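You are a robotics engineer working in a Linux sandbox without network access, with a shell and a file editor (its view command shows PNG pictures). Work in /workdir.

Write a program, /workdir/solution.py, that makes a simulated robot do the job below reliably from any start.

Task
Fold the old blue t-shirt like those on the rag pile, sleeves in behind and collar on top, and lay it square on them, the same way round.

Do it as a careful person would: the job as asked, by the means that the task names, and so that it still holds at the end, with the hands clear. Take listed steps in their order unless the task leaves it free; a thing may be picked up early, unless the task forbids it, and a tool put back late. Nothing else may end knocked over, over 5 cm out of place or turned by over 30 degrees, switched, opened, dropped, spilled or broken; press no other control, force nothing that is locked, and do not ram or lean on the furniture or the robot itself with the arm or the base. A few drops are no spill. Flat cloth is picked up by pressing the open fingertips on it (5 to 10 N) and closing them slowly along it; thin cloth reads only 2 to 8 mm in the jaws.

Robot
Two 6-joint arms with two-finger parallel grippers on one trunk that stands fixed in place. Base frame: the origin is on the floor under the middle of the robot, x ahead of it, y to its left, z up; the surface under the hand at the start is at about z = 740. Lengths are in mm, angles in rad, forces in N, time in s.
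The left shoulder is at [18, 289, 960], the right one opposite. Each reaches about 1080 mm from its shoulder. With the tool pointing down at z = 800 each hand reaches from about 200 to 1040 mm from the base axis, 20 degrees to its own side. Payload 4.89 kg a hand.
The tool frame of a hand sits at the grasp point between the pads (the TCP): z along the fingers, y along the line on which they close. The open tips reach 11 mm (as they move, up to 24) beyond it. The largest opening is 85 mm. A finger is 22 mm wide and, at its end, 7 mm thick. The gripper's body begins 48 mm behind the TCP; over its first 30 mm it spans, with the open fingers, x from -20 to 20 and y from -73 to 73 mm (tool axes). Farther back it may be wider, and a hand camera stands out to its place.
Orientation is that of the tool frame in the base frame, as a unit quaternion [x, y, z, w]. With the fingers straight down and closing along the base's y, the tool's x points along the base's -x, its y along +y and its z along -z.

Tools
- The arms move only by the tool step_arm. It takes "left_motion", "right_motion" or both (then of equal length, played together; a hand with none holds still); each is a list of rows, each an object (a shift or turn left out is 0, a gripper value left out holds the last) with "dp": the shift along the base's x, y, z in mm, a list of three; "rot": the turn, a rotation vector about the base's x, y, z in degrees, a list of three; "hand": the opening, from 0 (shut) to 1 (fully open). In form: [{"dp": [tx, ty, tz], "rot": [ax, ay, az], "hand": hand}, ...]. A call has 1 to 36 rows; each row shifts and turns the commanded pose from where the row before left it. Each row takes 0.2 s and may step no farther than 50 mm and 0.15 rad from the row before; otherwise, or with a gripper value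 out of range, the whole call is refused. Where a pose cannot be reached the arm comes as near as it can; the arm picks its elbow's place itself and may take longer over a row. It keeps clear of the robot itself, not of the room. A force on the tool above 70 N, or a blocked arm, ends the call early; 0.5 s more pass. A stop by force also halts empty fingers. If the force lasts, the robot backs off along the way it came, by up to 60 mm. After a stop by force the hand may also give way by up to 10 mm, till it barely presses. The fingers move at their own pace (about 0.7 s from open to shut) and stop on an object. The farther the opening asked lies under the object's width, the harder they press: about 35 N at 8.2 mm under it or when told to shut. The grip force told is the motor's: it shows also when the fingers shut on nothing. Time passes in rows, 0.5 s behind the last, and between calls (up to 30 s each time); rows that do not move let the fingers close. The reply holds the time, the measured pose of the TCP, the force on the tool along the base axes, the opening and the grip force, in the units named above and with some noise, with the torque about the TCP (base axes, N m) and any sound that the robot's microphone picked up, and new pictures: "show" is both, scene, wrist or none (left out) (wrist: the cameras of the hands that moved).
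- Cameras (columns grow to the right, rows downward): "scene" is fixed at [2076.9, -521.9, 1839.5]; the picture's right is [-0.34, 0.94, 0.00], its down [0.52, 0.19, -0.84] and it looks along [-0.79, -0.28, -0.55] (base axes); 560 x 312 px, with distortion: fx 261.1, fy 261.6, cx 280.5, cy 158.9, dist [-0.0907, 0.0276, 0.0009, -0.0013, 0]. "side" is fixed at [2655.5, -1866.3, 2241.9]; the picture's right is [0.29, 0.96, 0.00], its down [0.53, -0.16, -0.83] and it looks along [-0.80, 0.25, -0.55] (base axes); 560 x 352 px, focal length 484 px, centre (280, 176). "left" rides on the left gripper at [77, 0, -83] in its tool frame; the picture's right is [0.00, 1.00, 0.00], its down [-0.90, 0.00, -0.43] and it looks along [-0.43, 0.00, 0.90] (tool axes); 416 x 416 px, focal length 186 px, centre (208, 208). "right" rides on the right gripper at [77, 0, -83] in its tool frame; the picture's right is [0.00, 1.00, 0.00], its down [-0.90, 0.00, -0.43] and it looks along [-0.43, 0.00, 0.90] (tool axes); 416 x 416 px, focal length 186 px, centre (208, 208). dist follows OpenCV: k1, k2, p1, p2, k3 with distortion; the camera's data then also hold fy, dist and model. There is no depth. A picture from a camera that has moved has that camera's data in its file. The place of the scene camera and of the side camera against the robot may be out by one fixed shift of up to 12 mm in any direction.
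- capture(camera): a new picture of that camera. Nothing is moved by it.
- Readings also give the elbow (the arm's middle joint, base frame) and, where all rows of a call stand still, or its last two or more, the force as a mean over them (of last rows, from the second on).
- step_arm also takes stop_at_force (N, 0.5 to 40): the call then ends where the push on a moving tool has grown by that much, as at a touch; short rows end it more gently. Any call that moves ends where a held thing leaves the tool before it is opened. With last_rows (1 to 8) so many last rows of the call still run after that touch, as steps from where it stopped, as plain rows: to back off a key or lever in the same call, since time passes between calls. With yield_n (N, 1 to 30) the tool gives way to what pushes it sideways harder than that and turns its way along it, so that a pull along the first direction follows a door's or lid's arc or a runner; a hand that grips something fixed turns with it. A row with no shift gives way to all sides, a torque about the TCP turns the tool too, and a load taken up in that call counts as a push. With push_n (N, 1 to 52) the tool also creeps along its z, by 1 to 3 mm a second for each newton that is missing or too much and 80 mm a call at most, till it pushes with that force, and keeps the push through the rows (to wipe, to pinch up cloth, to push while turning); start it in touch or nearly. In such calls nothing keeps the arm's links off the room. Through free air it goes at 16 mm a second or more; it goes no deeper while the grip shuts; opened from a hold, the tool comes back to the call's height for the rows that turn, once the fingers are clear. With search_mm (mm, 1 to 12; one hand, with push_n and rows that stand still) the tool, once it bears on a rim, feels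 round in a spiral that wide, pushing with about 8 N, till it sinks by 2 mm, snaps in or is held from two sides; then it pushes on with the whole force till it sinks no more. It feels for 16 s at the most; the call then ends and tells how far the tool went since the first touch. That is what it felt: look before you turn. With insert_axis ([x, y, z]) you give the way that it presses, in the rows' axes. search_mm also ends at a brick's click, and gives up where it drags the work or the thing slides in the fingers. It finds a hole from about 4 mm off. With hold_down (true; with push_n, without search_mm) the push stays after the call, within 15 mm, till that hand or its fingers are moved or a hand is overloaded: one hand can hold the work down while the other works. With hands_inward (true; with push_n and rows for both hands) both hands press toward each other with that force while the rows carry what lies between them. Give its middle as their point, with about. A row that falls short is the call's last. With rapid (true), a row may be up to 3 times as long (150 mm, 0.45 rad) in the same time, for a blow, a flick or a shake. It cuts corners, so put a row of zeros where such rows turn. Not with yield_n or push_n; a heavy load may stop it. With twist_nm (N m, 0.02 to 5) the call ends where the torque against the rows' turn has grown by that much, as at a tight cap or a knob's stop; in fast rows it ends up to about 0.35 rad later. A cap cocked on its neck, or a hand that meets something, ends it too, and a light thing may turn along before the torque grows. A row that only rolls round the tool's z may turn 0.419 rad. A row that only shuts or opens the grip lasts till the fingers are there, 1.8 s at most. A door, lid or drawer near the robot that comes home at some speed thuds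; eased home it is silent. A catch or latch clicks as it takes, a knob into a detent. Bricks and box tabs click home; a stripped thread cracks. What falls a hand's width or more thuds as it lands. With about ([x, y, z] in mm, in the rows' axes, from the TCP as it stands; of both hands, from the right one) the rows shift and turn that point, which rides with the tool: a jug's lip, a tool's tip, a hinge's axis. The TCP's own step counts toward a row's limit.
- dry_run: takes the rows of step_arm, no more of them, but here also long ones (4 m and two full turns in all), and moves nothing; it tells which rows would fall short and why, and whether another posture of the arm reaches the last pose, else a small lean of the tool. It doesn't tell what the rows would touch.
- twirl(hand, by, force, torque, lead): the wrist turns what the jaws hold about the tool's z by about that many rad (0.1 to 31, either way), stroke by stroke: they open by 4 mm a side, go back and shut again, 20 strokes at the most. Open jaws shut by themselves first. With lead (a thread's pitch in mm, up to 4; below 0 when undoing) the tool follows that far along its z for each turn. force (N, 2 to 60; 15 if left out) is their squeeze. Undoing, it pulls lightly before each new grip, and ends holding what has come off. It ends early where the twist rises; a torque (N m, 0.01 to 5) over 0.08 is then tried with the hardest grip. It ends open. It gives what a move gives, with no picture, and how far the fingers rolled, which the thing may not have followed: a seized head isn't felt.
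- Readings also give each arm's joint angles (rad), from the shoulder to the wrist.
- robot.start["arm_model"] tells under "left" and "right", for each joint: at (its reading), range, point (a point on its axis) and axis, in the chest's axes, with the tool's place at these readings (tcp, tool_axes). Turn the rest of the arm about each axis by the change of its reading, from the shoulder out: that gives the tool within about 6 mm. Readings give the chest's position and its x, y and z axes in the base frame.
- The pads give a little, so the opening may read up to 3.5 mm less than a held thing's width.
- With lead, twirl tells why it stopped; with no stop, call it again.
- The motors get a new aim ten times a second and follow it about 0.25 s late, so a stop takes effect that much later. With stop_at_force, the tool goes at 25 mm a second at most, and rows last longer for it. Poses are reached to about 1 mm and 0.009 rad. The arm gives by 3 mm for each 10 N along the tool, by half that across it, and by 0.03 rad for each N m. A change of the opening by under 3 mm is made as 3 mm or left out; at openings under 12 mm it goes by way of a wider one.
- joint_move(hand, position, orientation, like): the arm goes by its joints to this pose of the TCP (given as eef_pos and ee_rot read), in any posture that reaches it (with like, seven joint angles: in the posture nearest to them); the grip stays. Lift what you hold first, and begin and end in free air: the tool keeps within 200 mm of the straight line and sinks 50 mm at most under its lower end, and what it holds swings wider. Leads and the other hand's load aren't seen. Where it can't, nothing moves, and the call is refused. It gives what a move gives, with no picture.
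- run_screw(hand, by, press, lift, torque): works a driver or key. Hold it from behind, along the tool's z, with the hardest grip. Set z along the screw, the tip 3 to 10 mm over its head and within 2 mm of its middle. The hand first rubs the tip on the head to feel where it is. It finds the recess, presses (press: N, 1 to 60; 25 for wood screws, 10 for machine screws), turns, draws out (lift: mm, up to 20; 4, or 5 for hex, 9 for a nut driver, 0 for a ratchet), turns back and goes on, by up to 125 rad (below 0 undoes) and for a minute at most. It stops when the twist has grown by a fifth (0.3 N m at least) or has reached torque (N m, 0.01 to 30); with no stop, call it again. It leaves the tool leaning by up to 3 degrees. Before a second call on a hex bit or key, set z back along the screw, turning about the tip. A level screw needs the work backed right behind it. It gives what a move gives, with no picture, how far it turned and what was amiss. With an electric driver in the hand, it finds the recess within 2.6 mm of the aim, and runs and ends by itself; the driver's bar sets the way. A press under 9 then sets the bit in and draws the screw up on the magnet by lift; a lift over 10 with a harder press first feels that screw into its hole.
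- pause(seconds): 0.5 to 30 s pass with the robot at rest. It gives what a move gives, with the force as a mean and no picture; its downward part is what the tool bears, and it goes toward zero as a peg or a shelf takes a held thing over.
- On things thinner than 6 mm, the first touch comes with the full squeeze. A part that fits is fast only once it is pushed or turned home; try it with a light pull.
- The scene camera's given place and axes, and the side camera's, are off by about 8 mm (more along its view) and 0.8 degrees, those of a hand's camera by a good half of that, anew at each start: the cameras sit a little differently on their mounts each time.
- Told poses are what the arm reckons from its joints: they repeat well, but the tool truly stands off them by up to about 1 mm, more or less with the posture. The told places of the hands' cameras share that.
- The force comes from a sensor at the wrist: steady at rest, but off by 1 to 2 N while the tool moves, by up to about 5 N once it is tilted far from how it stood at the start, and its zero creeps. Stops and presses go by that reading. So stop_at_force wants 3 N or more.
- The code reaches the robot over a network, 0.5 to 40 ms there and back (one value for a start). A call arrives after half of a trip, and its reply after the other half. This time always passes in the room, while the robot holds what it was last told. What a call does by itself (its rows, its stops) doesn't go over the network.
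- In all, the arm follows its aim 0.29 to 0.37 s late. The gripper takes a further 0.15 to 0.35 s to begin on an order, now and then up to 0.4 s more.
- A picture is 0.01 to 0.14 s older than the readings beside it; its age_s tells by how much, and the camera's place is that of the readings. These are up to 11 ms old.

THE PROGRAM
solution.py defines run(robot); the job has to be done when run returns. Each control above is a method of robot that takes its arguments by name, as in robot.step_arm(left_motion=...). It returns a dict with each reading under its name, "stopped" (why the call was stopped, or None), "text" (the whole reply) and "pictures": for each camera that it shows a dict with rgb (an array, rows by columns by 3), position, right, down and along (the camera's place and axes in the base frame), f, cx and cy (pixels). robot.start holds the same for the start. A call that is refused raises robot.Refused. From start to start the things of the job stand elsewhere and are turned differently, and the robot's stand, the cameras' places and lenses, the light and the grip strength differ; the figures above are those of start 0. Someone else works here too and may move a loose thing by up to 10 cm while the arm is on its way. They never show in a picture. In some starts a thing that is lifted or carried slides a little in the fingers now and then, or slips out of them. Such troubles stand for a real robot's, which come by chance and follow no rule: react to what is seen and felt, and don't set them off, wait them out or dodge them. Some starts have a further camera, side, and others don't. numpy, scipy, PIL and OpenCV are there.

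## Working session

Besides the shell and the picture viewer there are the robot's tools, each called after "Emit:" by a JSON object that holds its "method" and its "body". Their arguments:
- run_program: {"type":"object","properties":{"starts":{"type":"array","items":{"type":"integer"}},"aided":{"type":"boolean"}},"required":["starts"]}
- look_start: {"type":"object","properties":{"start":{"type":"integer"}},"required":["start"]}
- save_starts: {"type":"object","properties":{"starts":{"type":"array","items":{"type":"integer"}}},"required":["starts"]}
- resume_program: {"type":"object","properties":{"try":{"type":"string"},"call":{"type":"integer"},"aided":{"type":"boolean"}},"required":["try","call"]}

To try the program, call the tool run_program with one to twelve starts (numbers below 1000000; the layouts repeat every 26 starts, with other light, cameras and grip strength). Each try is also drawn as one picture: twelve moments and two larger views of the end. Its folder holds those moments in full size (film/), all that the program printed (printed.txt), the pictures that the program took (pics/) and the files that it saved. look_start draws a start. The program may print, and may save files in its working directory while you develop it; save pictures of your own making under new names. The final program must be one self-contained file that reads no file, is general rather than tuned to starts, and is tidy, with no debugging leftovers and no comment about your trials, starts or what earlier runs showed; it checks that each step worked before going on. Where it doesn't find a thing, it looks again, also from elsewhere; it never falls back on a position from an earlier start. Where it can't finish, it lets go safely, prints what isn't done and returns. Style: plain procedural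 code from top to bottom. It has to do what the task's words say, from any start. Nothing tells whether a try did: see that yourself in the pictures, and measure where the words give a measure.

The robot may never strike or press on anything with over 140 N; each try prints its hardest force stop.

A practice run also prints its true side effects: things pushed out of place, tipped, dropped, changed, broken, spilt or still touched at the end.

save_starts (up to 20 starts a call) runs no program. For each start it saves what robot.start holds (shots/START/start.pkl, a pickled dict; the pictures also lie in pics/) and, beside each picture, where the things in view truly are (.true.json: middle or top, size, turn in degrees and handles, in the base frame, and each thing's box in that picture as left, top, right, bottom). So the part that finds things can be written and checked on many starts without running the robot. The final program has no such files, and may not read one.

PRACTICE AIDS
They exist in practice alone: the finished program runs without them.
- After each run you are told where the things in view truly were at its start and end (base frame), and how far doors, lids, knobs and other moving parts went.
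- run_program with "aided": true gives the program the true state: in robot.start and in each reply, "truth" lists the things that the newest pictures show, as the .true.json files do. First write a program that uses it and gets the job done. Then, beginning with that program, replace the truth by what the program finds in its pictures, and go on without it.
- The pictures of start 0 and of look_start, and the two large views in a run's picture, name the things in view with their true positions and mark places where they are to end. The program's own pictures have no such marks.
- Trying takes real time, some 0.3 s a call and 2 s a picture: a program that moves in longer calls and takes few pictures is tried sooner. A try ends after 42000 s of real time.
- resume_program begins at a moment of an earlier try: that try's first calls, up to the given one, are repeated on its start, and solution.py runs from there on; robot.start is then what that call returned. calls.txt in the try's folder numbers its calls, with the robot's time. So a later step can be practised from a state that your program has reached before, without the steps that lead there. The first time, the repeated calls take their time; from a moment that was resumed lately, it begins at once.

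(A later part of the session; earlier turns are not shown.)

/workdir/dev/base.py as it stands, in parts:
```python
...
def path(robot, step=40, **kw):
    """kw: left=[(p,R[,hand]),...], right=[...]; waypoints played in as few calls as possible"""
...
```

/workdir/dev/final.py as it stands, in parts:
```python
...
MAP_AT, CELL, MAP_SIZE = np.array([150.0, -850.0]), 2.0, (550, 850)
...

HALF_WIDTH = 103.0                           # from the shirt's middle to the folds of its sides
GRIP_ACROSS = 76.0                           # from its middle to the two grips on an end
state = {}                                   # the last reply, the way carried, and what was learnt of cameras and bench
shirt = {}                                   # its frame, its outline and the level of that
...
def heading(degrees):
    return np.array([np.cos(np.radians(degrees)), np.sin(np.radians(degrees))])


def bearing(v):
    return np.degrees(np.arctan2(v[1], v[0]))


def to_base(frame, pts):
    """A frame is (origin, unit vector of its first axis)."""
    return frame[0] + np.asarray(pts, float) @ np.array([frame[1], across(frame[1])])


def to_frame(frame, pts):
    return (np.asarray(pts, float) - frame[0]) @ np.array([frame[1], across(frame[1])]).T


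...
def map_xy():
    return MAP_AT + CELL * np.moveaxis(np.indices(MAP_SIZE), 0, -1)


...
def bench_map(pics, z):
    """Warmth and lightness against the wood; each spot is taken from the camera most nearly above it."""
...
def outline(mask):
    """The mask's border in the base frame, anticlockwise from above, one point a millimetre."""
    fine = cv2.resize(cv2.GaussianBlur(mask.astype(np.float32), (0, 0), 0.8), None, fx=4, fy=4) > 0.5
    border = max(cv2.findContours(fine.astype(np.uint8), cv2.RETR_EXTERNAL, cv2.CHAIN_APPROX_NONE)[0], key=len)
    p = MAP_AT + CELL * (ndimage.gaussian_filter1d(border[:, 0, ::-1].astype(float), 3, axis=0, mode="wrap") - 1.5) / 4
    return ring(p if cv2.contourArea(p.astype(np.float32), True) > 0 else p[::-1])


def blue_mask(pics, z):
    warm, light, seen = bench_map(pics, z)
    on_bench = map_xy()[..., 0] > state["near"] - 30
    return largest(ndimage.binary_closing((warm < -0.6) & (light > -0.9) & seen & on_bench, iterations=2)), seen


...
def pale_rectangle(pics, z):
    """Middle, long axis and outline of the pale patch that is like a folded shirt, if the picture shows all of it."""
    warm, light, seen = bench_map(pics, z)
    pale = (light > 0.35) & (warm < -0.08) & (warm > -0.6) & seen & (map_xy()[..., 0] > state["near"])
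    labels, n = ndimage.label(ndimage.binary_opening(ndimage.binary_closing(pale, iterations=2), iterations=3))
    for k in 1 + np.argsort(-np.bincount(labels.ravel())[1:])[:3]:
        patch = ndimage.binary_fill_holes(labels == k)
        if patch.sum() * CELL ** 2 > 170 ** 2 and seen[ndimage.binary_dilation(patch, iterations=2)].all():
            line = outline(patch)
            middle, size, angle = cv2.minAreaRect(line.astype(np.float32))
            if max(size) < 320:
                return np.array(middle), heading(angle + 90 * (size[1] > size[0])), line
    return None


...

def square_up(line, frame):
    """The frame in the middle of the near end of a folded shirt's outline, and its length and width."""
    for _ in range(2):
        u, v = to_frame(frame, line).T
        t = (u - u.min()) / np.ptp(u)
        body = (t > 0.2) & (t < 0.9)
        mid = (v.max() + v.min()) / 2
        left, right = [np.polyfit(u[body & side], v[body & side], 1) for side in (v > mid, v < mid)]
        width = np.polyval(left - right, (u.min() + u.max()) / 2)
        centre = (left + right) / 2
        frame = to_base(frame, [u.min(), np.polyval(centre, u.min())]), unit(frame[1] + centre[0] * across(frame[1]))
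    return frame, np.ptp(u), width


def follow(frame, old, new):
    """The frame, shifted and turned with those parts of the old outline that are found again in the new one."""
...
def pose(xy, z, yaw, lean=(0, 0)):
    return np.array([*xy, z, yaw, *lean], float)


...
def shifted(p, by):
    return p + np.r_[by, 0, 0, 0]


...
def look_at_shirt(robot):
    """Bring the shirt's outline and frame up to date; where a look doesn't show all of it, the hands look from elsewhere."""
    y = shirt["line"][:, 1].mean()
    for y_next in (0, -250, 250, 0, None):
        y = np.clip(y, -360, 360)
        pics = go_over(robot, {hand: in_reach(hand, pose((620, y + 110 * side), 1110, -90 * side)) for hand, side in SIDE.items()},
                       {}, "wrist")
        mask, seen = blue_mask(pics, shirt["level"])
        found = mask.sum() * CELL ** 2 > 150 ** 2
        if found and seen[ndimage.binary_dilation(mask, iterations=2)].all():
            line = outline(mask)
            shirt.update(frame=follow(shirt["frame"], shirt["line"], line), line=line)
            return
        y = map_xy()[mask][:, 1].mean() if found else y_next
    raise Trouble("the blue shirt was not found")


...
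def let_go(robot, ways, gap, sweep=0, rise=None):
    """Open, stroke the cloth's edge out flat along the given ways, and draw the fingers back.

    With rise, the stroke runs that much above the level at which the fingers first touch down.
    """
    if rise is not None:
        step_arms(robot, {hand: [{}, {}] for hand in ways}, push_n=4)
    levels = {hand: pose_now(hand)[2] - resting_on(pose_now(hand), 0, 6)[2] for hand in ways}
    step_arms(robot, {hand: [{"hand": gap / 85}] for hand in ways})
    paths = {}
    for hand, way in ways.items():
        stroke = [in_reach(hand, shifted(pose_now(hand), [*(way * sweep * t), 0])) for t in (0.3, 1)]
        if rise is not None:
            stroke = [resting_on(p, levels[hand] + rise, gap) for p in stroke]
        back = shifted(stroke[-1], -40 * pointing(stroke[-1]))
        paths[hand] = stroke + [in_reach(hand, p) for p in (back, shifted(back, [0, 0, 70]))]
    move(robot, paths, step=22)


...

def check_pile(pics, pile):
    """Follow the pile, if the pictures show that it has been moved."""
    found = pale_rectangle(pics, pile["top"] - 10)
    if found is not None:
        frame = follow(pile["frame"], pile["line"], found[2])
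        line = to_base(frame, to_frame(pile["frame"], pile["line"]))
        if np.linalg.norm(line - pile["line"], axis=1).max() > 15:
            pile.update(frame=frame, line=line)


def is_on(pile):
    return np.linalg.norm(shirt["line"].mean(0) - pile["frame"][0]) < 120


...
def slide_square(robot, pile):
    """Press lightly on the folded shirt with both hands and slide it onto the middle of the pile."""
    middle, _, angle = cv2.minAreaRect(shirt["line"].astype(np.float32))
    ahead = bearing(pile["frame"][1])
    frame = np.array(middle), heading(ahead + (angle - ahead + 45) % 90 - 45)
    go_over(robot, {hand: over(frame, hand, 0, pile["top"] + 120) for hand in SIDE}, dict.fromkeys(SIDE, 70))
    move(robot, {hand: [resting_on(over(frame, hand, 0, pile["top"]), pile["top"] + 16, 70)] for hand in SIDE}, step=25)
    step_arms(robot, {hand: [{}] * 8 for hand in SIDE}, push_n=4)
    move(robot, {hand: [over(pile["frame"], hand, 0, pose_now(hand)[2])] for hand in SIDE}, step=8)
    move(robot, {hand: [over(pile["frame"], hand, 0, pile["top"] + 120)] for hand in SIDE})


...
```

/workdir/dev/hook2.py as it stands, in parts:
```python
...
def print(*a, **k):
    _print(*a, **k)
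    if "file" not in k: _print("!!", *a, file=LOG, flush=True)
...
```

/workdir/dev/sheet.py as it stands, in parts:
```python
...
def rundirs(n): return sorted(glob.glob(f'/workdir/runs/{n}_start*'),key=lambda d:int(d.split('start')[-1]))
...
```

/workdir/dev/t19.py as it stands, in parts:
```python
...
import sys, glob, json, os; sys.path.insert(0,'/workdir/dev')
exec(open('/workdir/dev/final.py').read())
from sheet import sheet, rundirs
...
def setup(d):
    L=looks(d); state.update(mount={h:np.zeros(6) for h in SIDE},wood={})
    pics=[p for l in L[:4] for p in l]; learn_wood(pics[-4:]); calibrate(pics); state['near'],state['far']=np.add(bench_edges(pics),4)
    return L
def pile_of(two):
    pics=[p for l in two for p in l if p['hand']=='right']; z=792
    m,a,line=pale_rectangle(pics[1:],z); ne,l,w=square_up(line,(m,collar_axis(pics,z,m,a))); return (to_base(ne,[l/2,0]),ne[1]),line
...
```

View /workdir/dev/m.png

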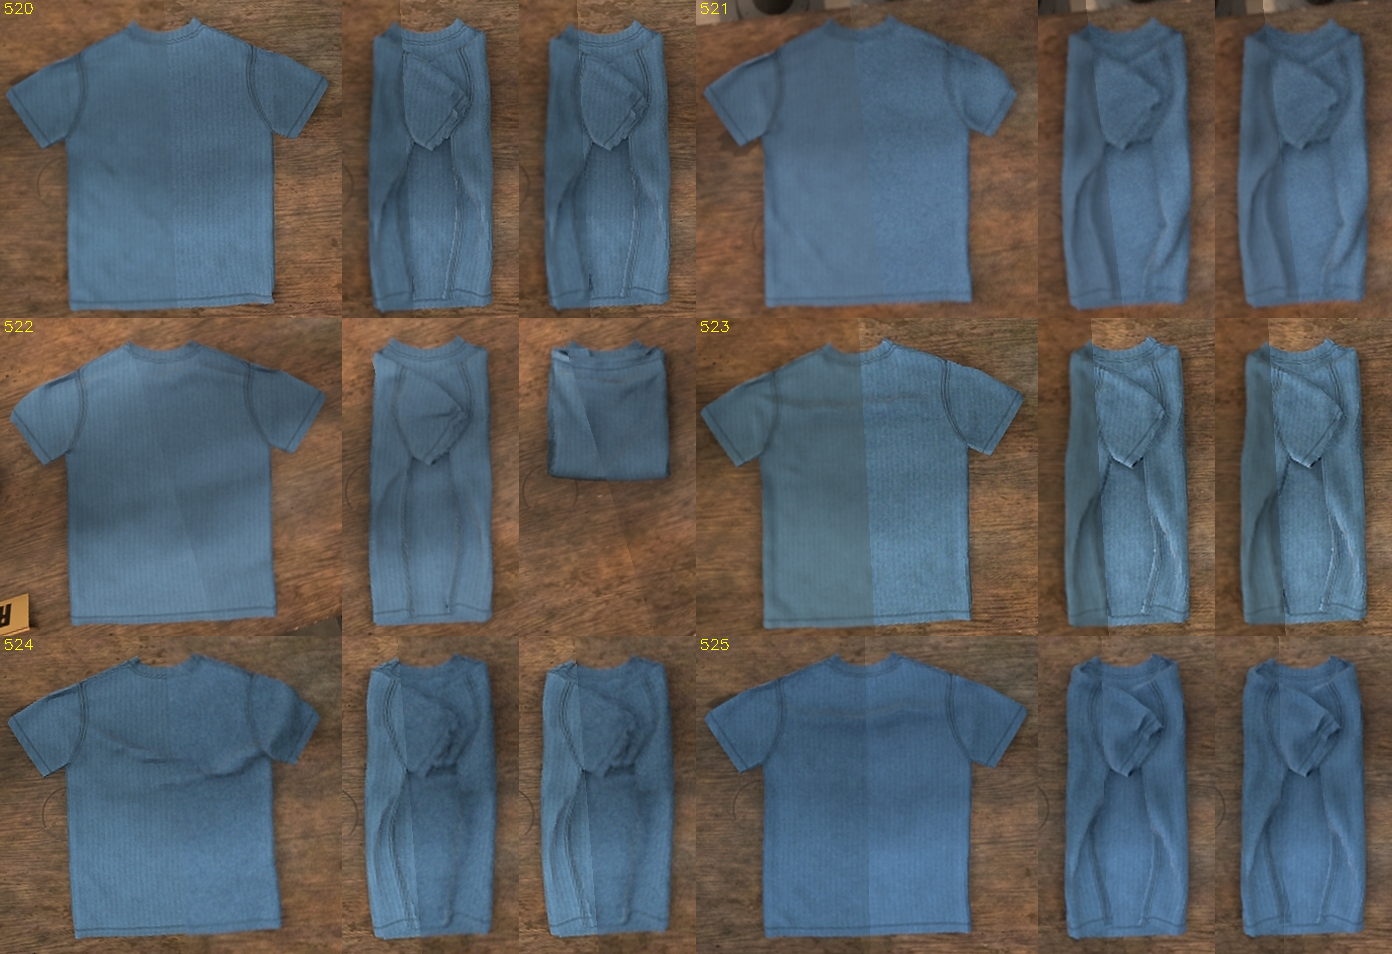

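```bash
cd /workdir && cp dev/final.py dev/final_025.py && python - <<'EOF'
s=open('dev/final.py').read()
old=s[s.index("def check_pile"):s.index("def is_on(")]
new='''def check_pile(pics, pile):
    """Follow the pile, if those of its edges that the hanging shirt leaves in view have been moved."""
    found = pale_rectangle(pics, pile["top"] - 10)
    if found is not None:
        edges = within(ndimage.minimum_filter(bench_map(pics, pile["top"] - 10)[0], 9) > -0.6, found[2])
        if len(edges) > 300 and np.percentile(cKDTree(pile["line"]).query(edges)[0], 85) > 10:
            frame = follow(pile["frame"], pile["line"], edges)
            pile.update(frame=frame, line=to_base(frame, to_frame(pile["frame"], pile["line"])))


'''
s=s.replace(old,new)
s=s.replace('''def blue_mask(''','''def within(mask, pts):
    return pts[mask[tuple(((pts - MAP_AT) / CELL).round().astype(int).T)]]


def blue_mask(''')
s=s.replace('''        line = outline(mask)
        line = line[ndimage.binary_erosion(seen, iterations=3)[tuple(((line - MAP_AT) / CELL).round().astype(int).T)]]
''','''        line = within(ndimage.binary_erosion(seen, iterations=3), outline(mask))
''')
s=s.replace("for p in (back, shifted(back, [0, 0, 70]))]","for p in (back, pose(back[:2], back[2] + 70, back[3]))]")
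s=s.replace("HALF_WIDTH = 103.0","HALF_WIDTH = 101.0")
s=s.replace("patch.sum() * CELL ** 2 > 170 ** 2","patch.sum() * CELL ** 2 > 140 ** 2")
open('dev/final.py','w').write(s)
EOF
diff dev/final_025.py dev/final.py | head -60
cat > dev/t22.py <<'EOF'
import sys; sys.path.insert(0,'/workdir/dev')
from t19 import *
rng=np.random.default_rng(0)
for d in rundirs(sys.argv[1]):
    L=setup(d)
    for k in range(4,10):
        try: fr,pl=pile_of(L[k:k+2]); break
        except Exception: pass
    pics=L[-2]; found=pale_rectangle(pics,792); edges=within(ndimage.minimum_filter(bench_map(pics,792)[0],9)>-0.6,found[2])
    out=[]
    for t in range(12):
        sh=heading(t*77)*[0,12,20,40,70,100][t%6]; tu=[0,0,5,-8,10,-15][t%6]*(t>5)
        f2=(fr[0]+sh,heading(bearing(fr[1])+tu)); pile=dict(frame=f2,line=to_base(f2,to_frame(fr,pl)),top=802); check_pile(pics,pile)
        out.append(f"{np.linalg.norm(pile['line']-pl,axis=1).max():.0f}")
    print(d[-3:],len(found[2]),len(edges),np.percentile(cKDTree(pl).query(edges)[0],[85,100]).round(1).tolist(),out)
EOF
python dev/t22.py 025
```

```text
28c28
< HALF_WIDTH = 103.0                           # from the shirt's middle to the folds of its sides
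---
> HALF_WIDTH = 101.0                           # from the shirt's middle to the folds of its sides
145a146,149
> def within(mask, pts):
>     return pts[mask[tuple(((pts - MAP_AT) / CELL).round().astype(int).T)]]
> 
> 
230c234
<         if patch.sum() * CELL ** 2 > 170 ** 2 and seen[ndimage.binary_dilation(patch, iterations=2)].all():
---
>         if patch.sum() * CELL ** 2 > 140 ** 2 and seen[ndimage.binary_dilation(patch, iterations=2)].all():
484,485c488
<         line = outline(mask)
<         line = line[ndimage.binary_erosion(seen, iterations=3)[tuple(((line - MAP_AT) / CELL).round().astype(int).T)]]
---
>         line = within(ndimage.binary_erosion(seen, iterations=3), outline(mask))
552c555
<         paths[hand] = stroke + [in_reach(hand, p) for p in (back, shifted(back, [0, 0, 70]))]
---
>         paths[hand] = stroke + [in_reach(hand, p) for p in (back, pose(back[:2], back[2] + 70, back[3]))]
714c717
<     """Follow the pile, if the pictures show that it has been moved."""
---
>     """Follow the pile, if those of its edges that the hanging shirt leaves in view have been moved."""
717,720c720,723
<         frame = follow(pile["frame"], pile["line"], found[2])
<         line = to_base(frame, to_frame(pile["frame"], pile["line"]))
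<         if np.linalg.norm(line - pile["line"], axis=1).max() > 15:
<             pile.update(frame=frame, line=line)
---
>         edges = within(ndimage.minimum_filter(bench_map(pics, pile["top"] - 10)[0], 9) > -0.6, found[2])
>         if len(edges) > 300 and np.percentile(cKDTree(pile["line"]).query(edges)[0], 85) > 10:
>             frame = follow(pile["frame"], pile["line"], edges)
>             pile.update(frame=frame, line=to_base(frame, to_frame(pile["frame"], pile["line"])))
520 771 582 [3.2, 4.5] ['0', '2', '2', '2', '2', '16', '0', '12', '2', '2', '17', '17']
521 799 602 [1.9, 3.4] ['0', '1', '1', '2', '2', '2', '0', '1', '1', '1', '2', '1']
522 800 613 [5.3, 8.0] ['0', '4', '4', '4', '4', '4', '0', '12', '4', '4', '5', '4']
523 807 596 [2.6, 5.9] ['0', '1', '1', '2', '15', '15', '0', '1', '1', '15', '4', '17']
524 791 597 [2.6, 6.0] ['0', '1', '1', '1', '2', '2', '0', '1', '1', '1', '3', '17']
525 807 612 [3.2, 4.4] ['0', '2', '2', '2', '2', '2', '0', '12', '2', '2', '3', '1']
```

```bash
cd /workdir && python - <<'EOF'
s=open('dev/final.py').read()
old=s[s.index("def check_pile"):s.index("def is_on(")]
new='''def check_pile(pics, pile):
    """Follow the pile, if it has been moved; the hanging shirt hides its near end, so its collar end is compared."""
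    found = pale_rectangle(pics, pile["top"] - 10)
    if found is not None:
        old, new = [square_up(line, (line.mean(0), -pile["frame"][1]))[0] for line in (pile["line"], found[2])]
        middle, line = [to_base(new, to_frame(old, pts)) for pts in (pile["frame"][0], pile["line"])]
        if np.linalg.norm(line - pile["line"], axis=1).max() > 15:
            pile.update(frame=(middle, -new[1]), line=line)


'''
s=s.replace(old,new)
s=s.replace('''def within(mask, pts):
    return pts[mask[tuple(((pts - MAP_AT) / CELL).round().astype(int).T)]]


''','')
s=s.replace('''        line = within(ndimage.binary_erosion(seen, iterations=3), outline(mask))
''','''        line = outline(mask)
        line = line[ndimage.binary_erosion(seen, iterations=3)[tuple(((line - MAP_AT) / CELL).round().astype(int).T)]]
''')
open('dev/final.py','w').write(s)
s=open('dev/t22.py').read()
s=s.replace("edges=within(ndimage.minimum_filter(bench_map(pics,792)[0],9)>-0.6,found[2])","old,new=[square_up(line,(line.mean(0),-fr[1]))[0] for line in (pl,found[2])]; e=np.linalg.norm(to_base(new,to_frame(old,pl))-pl,axis=1).max()")
s=s.replace("len(found[2]),len(edges),np.percentile(cKDTree(pl).query(edges)[0],[85,100]).round(1).tolist(),out","round(e,1),out")
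open('dev/t22.py','w').write(s)
EOF
python dev/t22.py 025; python dev/t22.py 024;  python dev/t22.py 023
```

```text
520 3.4 ['0', '12', '3', '3', '3', '3', '0', '12', '3', '4', '16', '3']
521 3.9 ['0', '4', '4', '4', '4', '4', '0', '4', '5', '2', '6', '33']
522 5.0 ['0', '5', '5', '5', '5', '5', '0', '12', '5', '3', '5', '29']
523 5.8 ['0', '6', '6', '6', '6', '6', '0', '6', '6', '11', '8', '35']
524 4.2 ['0', '4', '4', '4', '4', '4', '0', '4', '37', '3', '44', '13']
525 3.4 ['0', '3', '3', '3', '3', '3', '0', '3', '4', '7', '12', '28']Traceback (most recent call last):
  File "/workdir/dev/t22.py", line 9, in <module>
    pics=L[-2]; found=pale_rectangle(pics,792); old,new=[square_up(line,(line.mean(0),-fr[1]))[0] for line in (pl,found[2])]; e=np.linalg.norm(to_base(new,to_frame(old,pl))-pl,axis=1).max()
                                                                                                                  ~~~~~^^^
TypeError: 'NoneType' object is not subscriptable
Traceback (most recent call last):
  File "/workdir/dev/t22.py", line 9, in <module>
    pics=L[-2]; found=pale_rectangle(pics,792); old,new=[square_up(line,(line.mean(0),-fr[1]))[0] for line in (pl,found[2])]; e=np.linalg.norm(to_base(new,to_frame(old,pl))-pl,axis=1).max()
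                                                                                                                  ~~~~~^^^
TypeError: 'NoneType' object is not subscriptable
```

```bash
cd /workdir && python - <<'EOF'
s=open('dev/final.py').read()
s=s.replace('''def square_up(line, frame):''','''def box_frame(line, axis):
    """The frame of the smallest box round an outline, turned most nearly along axis."""
    middle, _, angle = cv2.minAreaRect(line.astype(np.float32))
    return np.array(middle), heading(bearing(axis) + (angle - bearing(axis) + 45) % 90 - 45)


def square_up(line, frame):''')
s=s.replace('''square_up(line, (line.mean(0), -pile["frame"][1]))[0]''','''square_up(line, box_frame(line, -pile["frame"][1]))[0]''')
s=s.replace('''    middle, _, angle = cv2.minAreaRect(shirt["line"].astype(np.float32))
    ahead = bearing(pile["frame"][1])
    frame = np.array(middle), heading(ahead + (angle - ahead + 45) % 90 - 45)
''','''    frame = box_frame(shirt["line"], pile["frame"][1])
''')
open('dev/final.py','w').write(s)
s=open('dev/t22.py').read()
s=s.replace("(line.mean(0),-fr[1])","box_frame(line,-fr[1])")
open('dev/t22.py','w').write(s)
EOF
python dev/t22.py 025; python dev/mock.py 024_start85 | tail -5; diff dev/final_025.py dev/final.py
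```

```text
520 3.3 ['0', '12', '3', '3', '3', '3', '0', '12', '3', '3', '3', '3']
521 4.7 ['0', '5', '5', '5', '5', '5', '0', '5', '5', '5', '5', '5']
522 4.8 ['0', '5', '5', '5', '5', '5', '0', '12', '5', '5', '5', '5']
523 6.0 ['0', '6', '6', '6', '6', '6', '0', '6', '6', '6', '6', '6']
524 4.1 ['0', '4', '4', '4', '4', '4', '0', '4', '4', '4', '4', '4']
525 3.8 ['0', '4', '4', '4', '4', '4', '0', '4', '4', '4', '4', '4']
The shirt lies folded on the pile, within 12 mm of its edges.
28c28
< HALF_WIDTH = 103.0                           # from the shirt's middle to the folds of its sides
---
> HALF_WIDTH = 101.0                           # from the shirt's middle to the folds of its sides
230c230
<         if patch.sum() * CELL ** 2 > 170 ** 2 and seen[ndimage.binary_dilation(patch, iterations=2)].all():
---
>         if patch.sum() * CELL ** 2 > 140 ** 2 and seen[ndimage.binary_dilation(patch, iterations=2)].all():
248a249,254
> def box_frame(line, axis):
>     """The frame of the smallest box round an outline, turned most nearly along axis."""
>     middle, _, angle = cv2.minAreaRect(line.astype(np.float32))
>     return np.array(middle), heading(bearing(axis) + (angle - bearing(axis) + 45) % 90 - 45)
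> 
> 
552c558
<         paths[hand] = stroke + [in_reach(hand, p) for p in (back, shifted(back, [0, 0, 70]))]
---
>         paths[hand] = stroke + [in_reach(hand, p) for p in (back, pose(back[:2], back[2] + 70, back[3]))]
714c720
<     """Follow the pile, if the pictures show that it has been moved."""
---
>     """Follow the pile, if it has been moved; the hanging shirt hides its near end, so its collar end is compared."""
717,718c723,724
<         frame = follow(pile["frame"], pile["line"], found[2])
<         line = to_base(frame, to_frame(pile["frame"], pile["line"]))
---
>         old, new = [square_up(line, box_frame(line, -pile["frame"][1]))[0] for line in (pile["line"], found[2])]
>         middle, line = [to_base(new, to_frame(old, pts)) for pts in (pile["frame"][0], pile["line"])]
720c726
<             pile.update(frame=frame, line=line)
---
>             pile.update(frame=(middle, -new[1]), line=line)
761,763c767
<     middle, _, angle = cv2.minAreaRect(shirt["line"].astype(np.float32))
<     ahead = bearing(pile["frame"][1])
<     frame = np.array(middle), heading(ahead + (angle - ahead + 45) % 90 - 45)
---
>     frame = box_frame(shirt["line"], pile["frame"][1])
```

```bash
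cd /workdir && sed -i 's/CELL \*\* 2 > 140 \*\* 2/CELL ** 2 > 150 ** 2/' dev/final.py && cat > dev/t23.py <<'EOF'
import sys; sys.path.insert(0,'/workdir/dev')
from t19 import *
for run in sys.argv[1:]:
  for d in rundirs(run):
    try: L=setup(d)
    except Exception as e: print(d,e); continue
    best=[]
    for l in L[1:8]:
        for p in l:
            if p['hand']!='right': continue
            warm,light,seen=bench_map([p],790)
            pale=(light>0.35)&(warm<-0.08)&(warm>-0.6)&seen&(map_xy()[...,0]>state['near'])
            labels,n=ndimage.label(ndimage.binary_opening(ndimage.binary_closing(pale,iterations=2),iterations=3))
            for k in 1+np.argsort(-np.bincount(labels.ravel())[1:])[:3]:
                patch=ndimage.binary_fill_holes(labels==k)
                if seen[ndimage.binary_dilation(patch,iterations=2)].all(): best.append(int(np.sqrt(patch.sum()*4)))
    print(d[-6:],sorted(set(best))[::-1][:9])
EOF
python dev/t23.py 025 024 023 022 021 2>&1 | head -40; cp dev/final.py solution.py
```

```text
art520 [215, 214, 79, 59, 33, 11, 10]
art521 [216, 215, 214, 16, 12]
art522 [215, 214, 35, 19, 18, 16]
art523 [216, 215, 46, 30, 11]
art524 [214]
art525 [214, 213, 18, 12, 10]
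tart71 [217, 214, 30, 20, 19, 13, 10]
tart79 [214, 213, 21, 13, 12, 11, 10]
tart85 [215, 214, 20, 17, 11]
tart87 [214, 35, 18, 12]
tart96 [214, 213, 18, 16, 14, 10]
art150 [213, 28, 13]
tart31 [214, 19]
tart45 [215, 214, 20, 16]
tart48 [215, 214, 15]
tart61 [216, 26, 22]
tart70 [215, 214, 16, 11]
tart98 [215, 213, 10]
tart61 []
tart45 [215, 214, 28, 11]
tart53 [215, 20, 15]
tart59 [213, 17]
tart61 [216, 26, 22]
tart70 [215, 214, 22, 20, 16]
art124 [215, 214, 24, 11, 10]
```

Emit:
{"method": "run_program", "body": {"starts": [526,527,528,529,530,531,532,533,534,535,536,537]}}

```text
start 526: the program ran to its end; ended at 172 s after 71 calls; force stops 0; side effects: none; picture: runs/026_start526/film.png
truly, at the start (base frame, mm): blue t-shirt middle [577.0, -84.0, 753.0], its own corners (two of the hem, then the upper outer ends) [[488.0, 25.0, 742.0], [549.0, -137.0, 741.0], [735.0, -174.0, 741.0], [538.0, 142.0, 742.0]], the middle of its top edge [701.0, 9.0, 758.0], 44% lying open; folded white t-shirt middle [649.0, -359.0, 792.0], turned -96.0 degrees; folded green t-shirt middle [650.0, -370.0, 771.0], turned -95.0 degrees; folded grey t-shirt middle [656.0, -367.0, 750.0], turned -98.0 degrees; cardboard sign middle [866.0, -435.0, 772.0], turned -90.0 degrees; knee pad middle [900.0, 455.0, 775.0], turned -82.0 degrees
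truly, at the end (base frame, mm): blue t-shirt middle [646.0, -363.0, 815.0], its own corners (two of the hem, then the upper outer ends) [[771.0, -338.0, 817.0], [758.0, -405.0, 814.0], [658.0, -301.0, 813.0], [645.0, -420.0, 815.0]], the middle of its top edge [745.0, -380.0, 814.0], 27% lying open; folded white t-shirt middle [649.0, -359.0, 792.0], turned -96.0 degrees; folded green t-shirt middle [650.0, -370.0, 771.0], turned -95.0 degrees; folded grey t-shirt middle [656.0, -367.0, 750.0], turned -98.0 degrees; cardboard sign middle [866.0, -435.0, 772.0], turned -90.0 degrees
The shirt lies folded on the pile, within 10 mm of its edges.

start 527: the program ran to its end; ended at 177 s after 71 calls; force stops 0; side effects: none; picture: runs/026_start527/film.png
truly, at the start (base frame, mm): blue t-shirt middle [639.0, -31.0, 753.0], its own corners (two of the hem, then the upper outer ends) [[576.0, 94.0, 742.0], [600.0, -77.0, 741.0], [774.0, -153.0, 741.0], [649.0, 198.0, 742.0]], the middle of its top edge [780.0, 33.0, 758.0], 44% lying open; folded white t-shirt middle [635.0, -308.0, 792.0], turned -80.0 degrees; folded green t-shirt middle [642.0, -309.0, 771.0], turned -78.0 degrees; folded grey t-shirt middle [647.0, -302.0, 750.0], turned -81.0 degrees
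truly, at the end (base frame, mm): blue t-shirt middle [622.0, -309.0, 813.0], its own corners (two of the hem, then the upper outer ends) [[733.0, -260.0, 814.0], [742.0, -336.0, 813.0], [607.0, -250.0, 813.0], [637.0, -366.0, 816.0]], the middle of its top edge [733.0, -300.0, 809.0], 28% lying open; folded white t-shirt middle [636.0, -308.0, 792.0], turned -80.0 degrees; folded green t-shirt middle [642.0, -309.0, 771.0], turned -78.0 degrees; folded grey t-shirt middle [647.0, -302.0, 750.0], turned -81.0 degrees
The shirt lies folded on the pile, within 8 mm of its edges.

start 528: the program ran to its end; ended at 181 s after 75 calls; force stops 0; side effects: none; picture: runs/026_start528/film.png
truly, at the start (base frame, mm): blue t-shirt middle [581.0, 114.0, 753.0], its own corners (two of the hem, then the upper outer ends) [[569.0, 254.0, 742.0], [528.0, 86.0, 741.0], [661.0, -49.0, 741.0], [676.0, 323.0, 742.0]], the middle of its top edge [736.0, 121.0, 758.0], 44% lying open; folded white t-shirt middle [628.0, -234.0, 792.0], turned -117.0 degrees; folded green t-shirt middle [627.0, -238.0, 771.0], turned -115.0 degrees; folded grey t-shirt middle [634.0, -234.0, 750.0], turned -118.0 degrees; knee pad middle [900.0, 605.0, 775.0], turned -82.0 degrees; cardboard sign middle [865.0, -285.0, 772.0], turned -90.0 degrees
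truly, at the end (base frame, mm): blue t-shirt middle [620.0, -230.0, 815.0], its own corners (two of the hem, then the upper outer ends) [[733.0, -256.0, 815.0], [709.0, -312.0, 817.0], [654.0, -180.0, 811.0], [608.0, -288.0, 817.0]], the middle of its top edge [714.0, -282.0, 815.0], 27% lying open; folded white t-shirt middle [628.0, -234.0, 792.0], turned -117.0 degrees; folded green t-shirt middle [627.0, -238.0, 771.0], turned -115.0 degrees; folded grey t-shirt middle [634.0, -234.0, 750.0], turned -118.0 degrees; cardboard sign middle [865.0, -285.0, 772.0], turned -90.0 degrees
The shirt lies folded on the pile, within 7 mm of its edges.

start 529: the program ran to its end; ended at 181 s after 73 calls; force stops 0; side effects: none; picture: runs/026_start529/film.png
truly, at the start (base frame, mm): blue t-shirt middle [573.0, -92.0, 753.0], its own corners (two of the hem, then the upper outer ends) [[512.0, 35.0, 742.0], [533.0, -136.0, 741.0], [705.0, -216.0, 741.0], [588.0, 137.0, 742.0]], the middle of its top edge [715.0, -31.0, 758.0], 44% lying open; folded white t-shirt middle [689.0, -432.0, 792.0], turned -65.0 degrees; folded green t-shirt middle [695.0, -437.0, 771.0], turned -64.0 degrees; folded grey t-shirt middle [698.0, -429.0, 750.0], turned -66.0 degrees; cardboard sign middle [916.0, -435.0, 772.0], turned -90.0 degrees
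truly, at the end (base frame, mm): blue t-shirt middle [696.0, -438.0, 815.0], its own corners (two of the hem, then the upper outer ends) [[781.0, -335.0, 814.0], [813.0, -416.0, 818.0], [655.0, -392.0, 816.0], [732.0, -485.0, 816.0]], the middle of its top edge [781.0, -386.0, 809.0], 27% lying open; folded white t-shirt middle [689.0, -432.0, 792.0], turned -65.0 degrees; folded green t-shirt middle [695.0, -437.0, 771.0], turned -64.0 degrees; folded grey t-shirt middle [698.0, -429.0, 750.0], turned -66.0 degrees
The shirt lies folded on the pile, within 11 mm of its edges.

start 530: the program ran to its end; ended at 174 s after 71 calls; force stops 0; side effects: none; picture: runs/026_start530/film.png
truly, at the start (base frame, mm): blue t-shirt middle [518.0, 7.0, 753.0], its own corners (two of the hem, then the upper outer ends) [[439.0, 123.0, 742.0], [485.0, -44.0, 741.0], [667.0, -97.0, 741.0], [499.0, 235.0, 742.0]], the middle of its top edge [649.0, 88.0, 758.0], 44% lying open; folded white t-shirt middle [504.0, -361.0, 792.0], turned -75.0 degrees; folded green t-shirt middle [511.0, -361.0, 771.0], turned -74.0 degrees; folded grey t-shirt middle [515.0, -354.0, 750.0], turned -77.0 degrees; cardboard sign middle [816.0, -435.0, 772.0], turned -90.0 degrees; knee pad middle [850.0, 455.0, 775.0], turned -82.0 degrees
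truly, at the end (base frame, mm): blue t-shirt middle [499.0, -364.0, 815.0], its own corners (two of the hem, then the upper outer ends) [[602.0, -298.0, 811.0], [617.0, -385.0, 815.0], [486.0, -310.0, 811.0], [527.0, -413.0, 816.0]], the middle of its top edge [602.0, -339.0, 809.0], 26% lying open; folded white t-shirt middle [505.0, -361.0, 792.0], turned -75.0 degrees; folded green t-shirt middle [511.0, -361.0, 771.0], turned -74.0 degrees; cardboard sign middle [816.0, -435.0, 772.0], turned -90.0 degrees; folded grey t-shirt middle [515.0, -354.0, 750.0], turned -77.0 degrees
The shirt lies folded on the pile, within 5 mm of its edges.

start 531: the program ran to its end; ended at 190 s after 73 calls; force stops 0; side effects: none; picture: runs/026_start531/film.png
truly, at the start (base frame, mm): blue t-shirt middle [654.0, -103.0, 753.0], its own corners (two of the hem, then the upper outer ends) [[608.0, 30.0, 742.0], [609.0, -143.0, 741.0], [772.0, -241.0, 741.0], [694.0, 123.0, 742.0]], the middle of its top edge [802.0, -57.0, 758.0], 44% lying open; folded white t-shirt middle [651.0, -440.0, 792.0], turned -71.0 degrees; folded green t-shirt middle [657.0, -443.0, 771.0], turned -70.0 degrees; folded grey t-shirt middle [660.0, -433.0, 750.0], turned -73.0 degrees
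truly, at the end (base frame, mm): blue t-shirt middle [658.0, -444.0, 816.0], its own corners (two of the hem, then the upper outer ends) [[745.0, -357.0, 811.0], [771.0, -439.0, 815.0], [628.0, -397.0, 820.0], [694.0, -488.0, 818.0]], the middle of its top edge [740.0, -391.0, 808.0], 26% lying open; folded white t-shirt middle [651.0, -440.0, 792.0], turned -71.0 degrees; folded green t-shirt middle [657.0, -443.0, 771.0], turned -70.0 degrees; folded grey t-shirt middle [660.0, -433.0, 750.0], turned -73.0 degrees
The shirt lies folded on the pile, within 7 mm of its edges.

start 532: the program ran to its end; ended at 170 s after 71 calls; force stops 0; side effects: none; picture: runs/026_start532/film.png
truly, at the start (base frame, mm): blue t-shirt middle [576.0, 69.0, 753.0], its own corners (two of the hem, then the upper outer ends) [[512.0, 193.0, 742.0], [538.0, 23.0, 741.0], [712.0, -52.0, 741.0], [584.0, 298.0, 742.0]], the middle of its top edge [716.0, 134.0, 758.0], 44% lying open; folded white t-shirt middle [600.0, -328.0, 792.0], turned -90.0 degrees; folded green t-shirt middle [605.0, -334.0, 771.0], turned -88.0 degrees; folded grey t-shirt middle [608.0, -329.0, 750.0], turned -91.0 degrees; cardboard sign middle [866.0, -335.0, 772.0], turned -90.0 degrees; knee pad middle [900.0, 555.0, 775.0], turned -82.0 degrees
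truly, at the end (base frame, mm): blue t-shirt middle [585.0, -329.0, 814.0], its own corners (two of the hem, then the upper outer ends) [[699.0, -284.0, 817.0], [676.0, -392.0, 812.0], [588.0, -269.0, 812.0], [588.0, -383.0, 818.0]], the middle of its top edge [689.0, -332.0, 808.0], 27% lying open; folded white t-shirt middle [600.0, -328.0, 792.0], turned -90.0 degrees; folded green t-shirt middle [605.0, -333.0, 771.0], turned -88.0 degrees; folded grey t-shirt middle [608.0, -329.0, 750.0], turned -91.0 degrees
The shirt lies folded on the pile, within 9 mm of its edges.

start 533: the program ran to its end; ended at 178 s after 71 calls; force stops 0; side effects: none; picture: runs/026_start533/film.png
truly, at the start (base frame, mm): blue t-shirt middle [530.0, -19.0, 753.0], its own corners (two of the hem, then the upper outer ends) [[434.0, 82.0, 742.0], [506.0, -74.0, 741.0], [695.0, -97.0, 741.0], [474.0, 203.0, 742.0]], the middle of its top edge [647.0, 83.0, 758.0], 44% lying open; folded white t-shirt middle [507.0, -431.0, 792.0], turned -72.0 degrees; folded green t-shirt middle [514.0, -434.0, 771.0], turned -71.0 degrees; folded grey t-shirt middle [517.0, -424.0, 750.0], turned -74.0 degrees; cardboard sign middle [816.0, -385.0, 772.0], turned -90.0 degrees
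truly, at the end (base frame, mm): blue t-shirt middle [505.0, -434.0, 814.0], its own corners (two of the hem, then the upper outer ends) [[599.0, -373.0, 818.0], [628.0, -455.0, 814.0], [485.0, -396.0, 819.0], [537.0, -486.0, 816.0]], the middle of its top edge [609.0, -410.0, 808.0], 28% lying open; folded white t-shirt middle [507.0, -431.0, 792.0], turned -72.0 degrees; folded green t-shirt middle [514.0, -434.0, 771.0], turned -71.0 degrees; folded grey t-shirt middle [517.0, -424.0, 750.0], turned -74.0 degrees; cardboard sign middle [816.0, -385.0, 772.0], turned -90.0 degrees
The shirt lies folded on the pile, within 16 mm of its edges.

start 534: the program ran to its end; ended at 214 s after 87 calls; force stops 0; side effects: none; picture: runs/026_start534/film.png
truly, at the start (base frame, mm): blue t-shirt middle [537.0, 28.0, 753.0], its own corners (two of the hem, then the upper outer ends) [[463.0, 147.0, 742.0], [502.0, -21.0, 741.0], [683.0, -81.0, 741.0], [526.0, 257.0, 742.0]], the middle of its top edge [671.0, 105.0, 758.0], 44% lying open; folded white t-shirt middle [459.0, -425.0, 792.0], turned -81.0 degrees; folded green t-shirt middle [466.0, -425.0, 771.0], turned -80.0 degrees; folded grey t-shirt middle [471.0, -418.0, 750.0], turned -83.0 degrees
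truly, at the end (base frame, mm): blue t-shirt middle [333.0, -499.0, 778.0], its own corners (two of the hem, then the upper outer ends) [[302.0, -499.0, 670.0], [319.0, -557.0, 762.0], [301.0, -458.0, 741.0], [358.0, -547.0, 792.0]], the middle of its top edge [331.0, -608.0, 747.0], 18% lying open; folded white t-shirt middle [459.0, -425.0, 792.0], turned -81.0 degrees; folded green t-shirt middle [466.0, -425.0, 771.0], turned -80.0 degrees; folded grey t-shirt middle [471.0, -418.0, 750.0], turned -83.0 degrees; cardboard sign middle [816.0, -385.0, 772.0], turned -90.0 degrees
While laying the shirt on the pile: the left hand did not get to [ 310. -398.  971.  -73.    1.   -2.].
While laying the shirt on the pile: the left hand did not get to [ 482.  109.  756. -111.   22.  -11.].
While laying the shirt on the pile: the shirt lies out of shape, 191 by 145 mm.
The job is not done: laying the shirt on the pile did not work.

start 535: the program ran to its end; ended at 172 s after 73 calls; force stops 0; side effects: none; picture: runs/026_start535/film.png
truly, at the start (base frame, mm): blue t-shirt middle [531.0, -31.0, 753.0], its own corners (two of the hem, then the upper outer ends) [[491.0, 104.0, 742.0], [484.0, -69.0, 741.0], [642.0, -174.0, 741.0], [582.0, 193.0, 742.0]], the middle of its top edge [681.0, 7.0, 758.0], 44% lying open; folded white t-shirt middle [603.0, -465.0, 792.0], turned -95.0 degrees; folded green t-shirt middle [605.0, -474.0, 771.0], turned -94.0 degrees; folded grey t-shirt middle [611.0, -471.0, 750.0], turned -96.0 degrees; cardboard sign middle [866.0, -435.0, 772.0], turned -90.0 degrees
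truly, at the end (base frame, mm): blue t-shirt middle [597.0, -464.0, 815.0], its own corners (two of the hem, then the upper outer ends) [[715.0, -453.0, 817.0], [704.0, -495.0, 816.0], [614.0, -410.0, 811.0], [594.0, -476.0, 818.0]], the middle of its top edge [690.0, -480.0, 808.0], 26% lying open; folded white t-shirt middle [604.0, -465.0, 792.0], turned -95.0 degrees; folded green t-shirt middle [605.0, -474.0, 771.0], turned -94.0 degrees; folded grey t-shirt middle [611.0, -471.0, 750.0], turned -96.0 degrees; cardboard sign middle [866.0, -435.0, 772.0], turned -90.0 degrees
The shirt lies folded on the pile, within 7 mm of its edges.

start 536: the program ran to its end; ended at 188 s after 78 calls; force stops 0; side effects: none; picture: runs/026_start536/film.png
truly, at the start (base frame, mm): blue t-shirt middle [451.0, -20.0, 753.0], its own corners (two of the hem, then the upper outer ends) [[396.0, 109.0, 742.0], [409.0, -63.0, 741.0], [577.0, -151.0, 741.0], [477.0, 208.0, 742.0]], the middle of its top edge [596.0, 34.0, 758.0], 44% lying open; folded white t-shirt middle [495.0, -410.0, 792.0], turned -102.0 degrees; folded green t-shirt middle [496.0, -425.0, 771.0], turned -101.0 degrees; folded grey t-shirt middle [502.0, -420.0, 750.0], turned -103.0 degrees; cardboard sign middle [816.0, -435.0, 772.0], turned -90.0 degrees
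truly, at the end (base frame, mm): blue t-shirt middle [497.0, -424.0, 815.0], its own corners (two of the hem, then the upper outer ends) [[616.0, -407.0, 813.0], [610.0, -467.0, 812.0], [517.0, -359.0, 812.0], [485.0, -489.0, 820.0]], the middle of its top edge [584.0, -469.0, 814.0], 25% lying open; folded white t-shirt middle [495.0, -410.0, 792.0], turned -102.0 degrees; folded green t-shirt middle [496.0, -425.0, 771.0], turned -101.0 degrees; folded grey t-shirt middle [502.0, -420.0, 750.0], turned -103.0 degrees; cardboard sign middle [816.0, -435.0, 772.0], turned -90.0 degrees
While squaring the shirt on the pile: a move was stopped: stopped in row 3 (right hand): the held thing left the tool; the commanded pose is now the measured one.
The shirt lies folded on the pile, within 14 mm of its edges.

start 537: the program ran to its end; ended at 172 s after 71 calls; force stops 0; side effects: none; picture: runs/026_start537/film.png
truly, at the start (base frame, mm): blue t-shirt middle [536.0, 6.0, 753.0], its own corners (two of the hem, then the upper outer ends) [[531.0, 146.0, 742.0], [481.0, -19.0, 741.0], [607.0, -161.0, 741.0], [642.0, 209.0, 742.0]], the middle of its top edge [691.0, 5.0, 758.0], 44% lying open; folded white t-shirt middle [616.0, -338.0, 792.0], turned -110.0 degrees; folded green t-shirt middle [616.0, -347.0, 771.0], turned -109.0 degrees; folded grey t-shirt middle [623.0, -341.0, 750.0], turned -112.0 degrees; knee pad middle [900.0, 555.0, 775.0], turned -82.0 degrees; cardboard sign middle [865.0, -335.0, 772.0], turned -90.0 degrees
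truly, at the end (base frame, mm): blue t-shirt middle [616.0, -330.0, 814.0], its own corners (two of the hem, then the upper outer ends) [[734.0, -371.0, 813.0], [677.0, -425.0, 821.0], [642.0, -281.0, 809.0], [586.0, -379.0, 817.0]], the middle of its top edge [698.0, -392.0, 815.0], 28% lying open; folded white t-shirt middle [617.0, -338.0, 792.0], turned -110.0 degrees; folded green t-shirt middle [616.0, -347.0, 771.0], turned -109.0 degrees; folded grey t-shirt middle [623.0, -341.0, 750.0], turned -112.0 degrees
The shirt lies folded on the pile, within 15 mm of its edges.
```

```bash
cd /workdir && python dev/t19.py 026 && python - <<'EOF'
import cv2
im=cv2.imread('/workdir/dev/m.png'); h=im.shape[0]//2
cv2.imwrite('/workdir/dev/m1.png',im[:h]); cv2.imwrite('/workdir/dev/m2.png',im[h:])
EOF
```

```text
526 near 334 u -109.0 123.0 v -115.0 106.0 size [232. 220.] widths [211. 216. 220. 209. 200.] pile [-117. -105.] [117. 105.]
527 near 434 u -118.0 117.0 v -112.0 117.0 size [235. 229.] widths [220. 227. 227. 216. 206.] pile [-119. -106.] [119. 106.]
528 near 334 u -114.0 121.0 v -108.0 109.0 size [235. 217.] widths [215. 215. 210. 201. 197.] pile [-117. -106.] [117. 105.]
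529 near 386 u -101.0 135.0 v -120.0 114.0 size [236. 234.] widths [209. 208. 208. 209. 205.] pile [-119. -105.] [119. 106.]
530 near 284 u -115.0 121.0 v -114.0 105.0 size [236. 219.] widths [208. 213. 213. 203. 198.] pile [-120. -106.] [120. 105.]
531 near 384 u -97.0 140.0 v -123.0 120.0 size [237. 243.] widths [209. 208. 214. 207. 199.] pile [-119. -106.] [119. 106.]
532 near 332 u -121.0 124.0 v -109.0 113.0 size [244. 222.] widths [220. 221. 213. 201. 199.] pile [-118. -105.] [118. 105.]
533 near 282 u -113.0 131.0 v -111.0 112.0 size [244. 224.] widths [211. 222. 220. 214. 200.] pile [-119. -105.] [119. 104.]
534 near 284 u -167.0 -29.0 v -172.0 99.0 size [138. 271.] widths [ 96. 267. 253. 142.  59.] pile [-118. -105.] [118. 104.]
535 near 334 u -112.0 123.0 v -107.0 113.0 size [235. 220.] widths [218. 215. 206. 196. 191.] pile [-119. -107.] [119. 107.]
536 near 282 u -104.0 133.0 v -110.0 105.0 size [237. 215.] widths [199. 204. 205. 205. 205.] pile [-121. -106.] [121. 106.]
537 near 334 u -127.0 145.0 v -112.0 133.0 size [272. 244.] widths [175. 227. 224. 218. 154.] pile [-118. -106.] [118. 106.]
```

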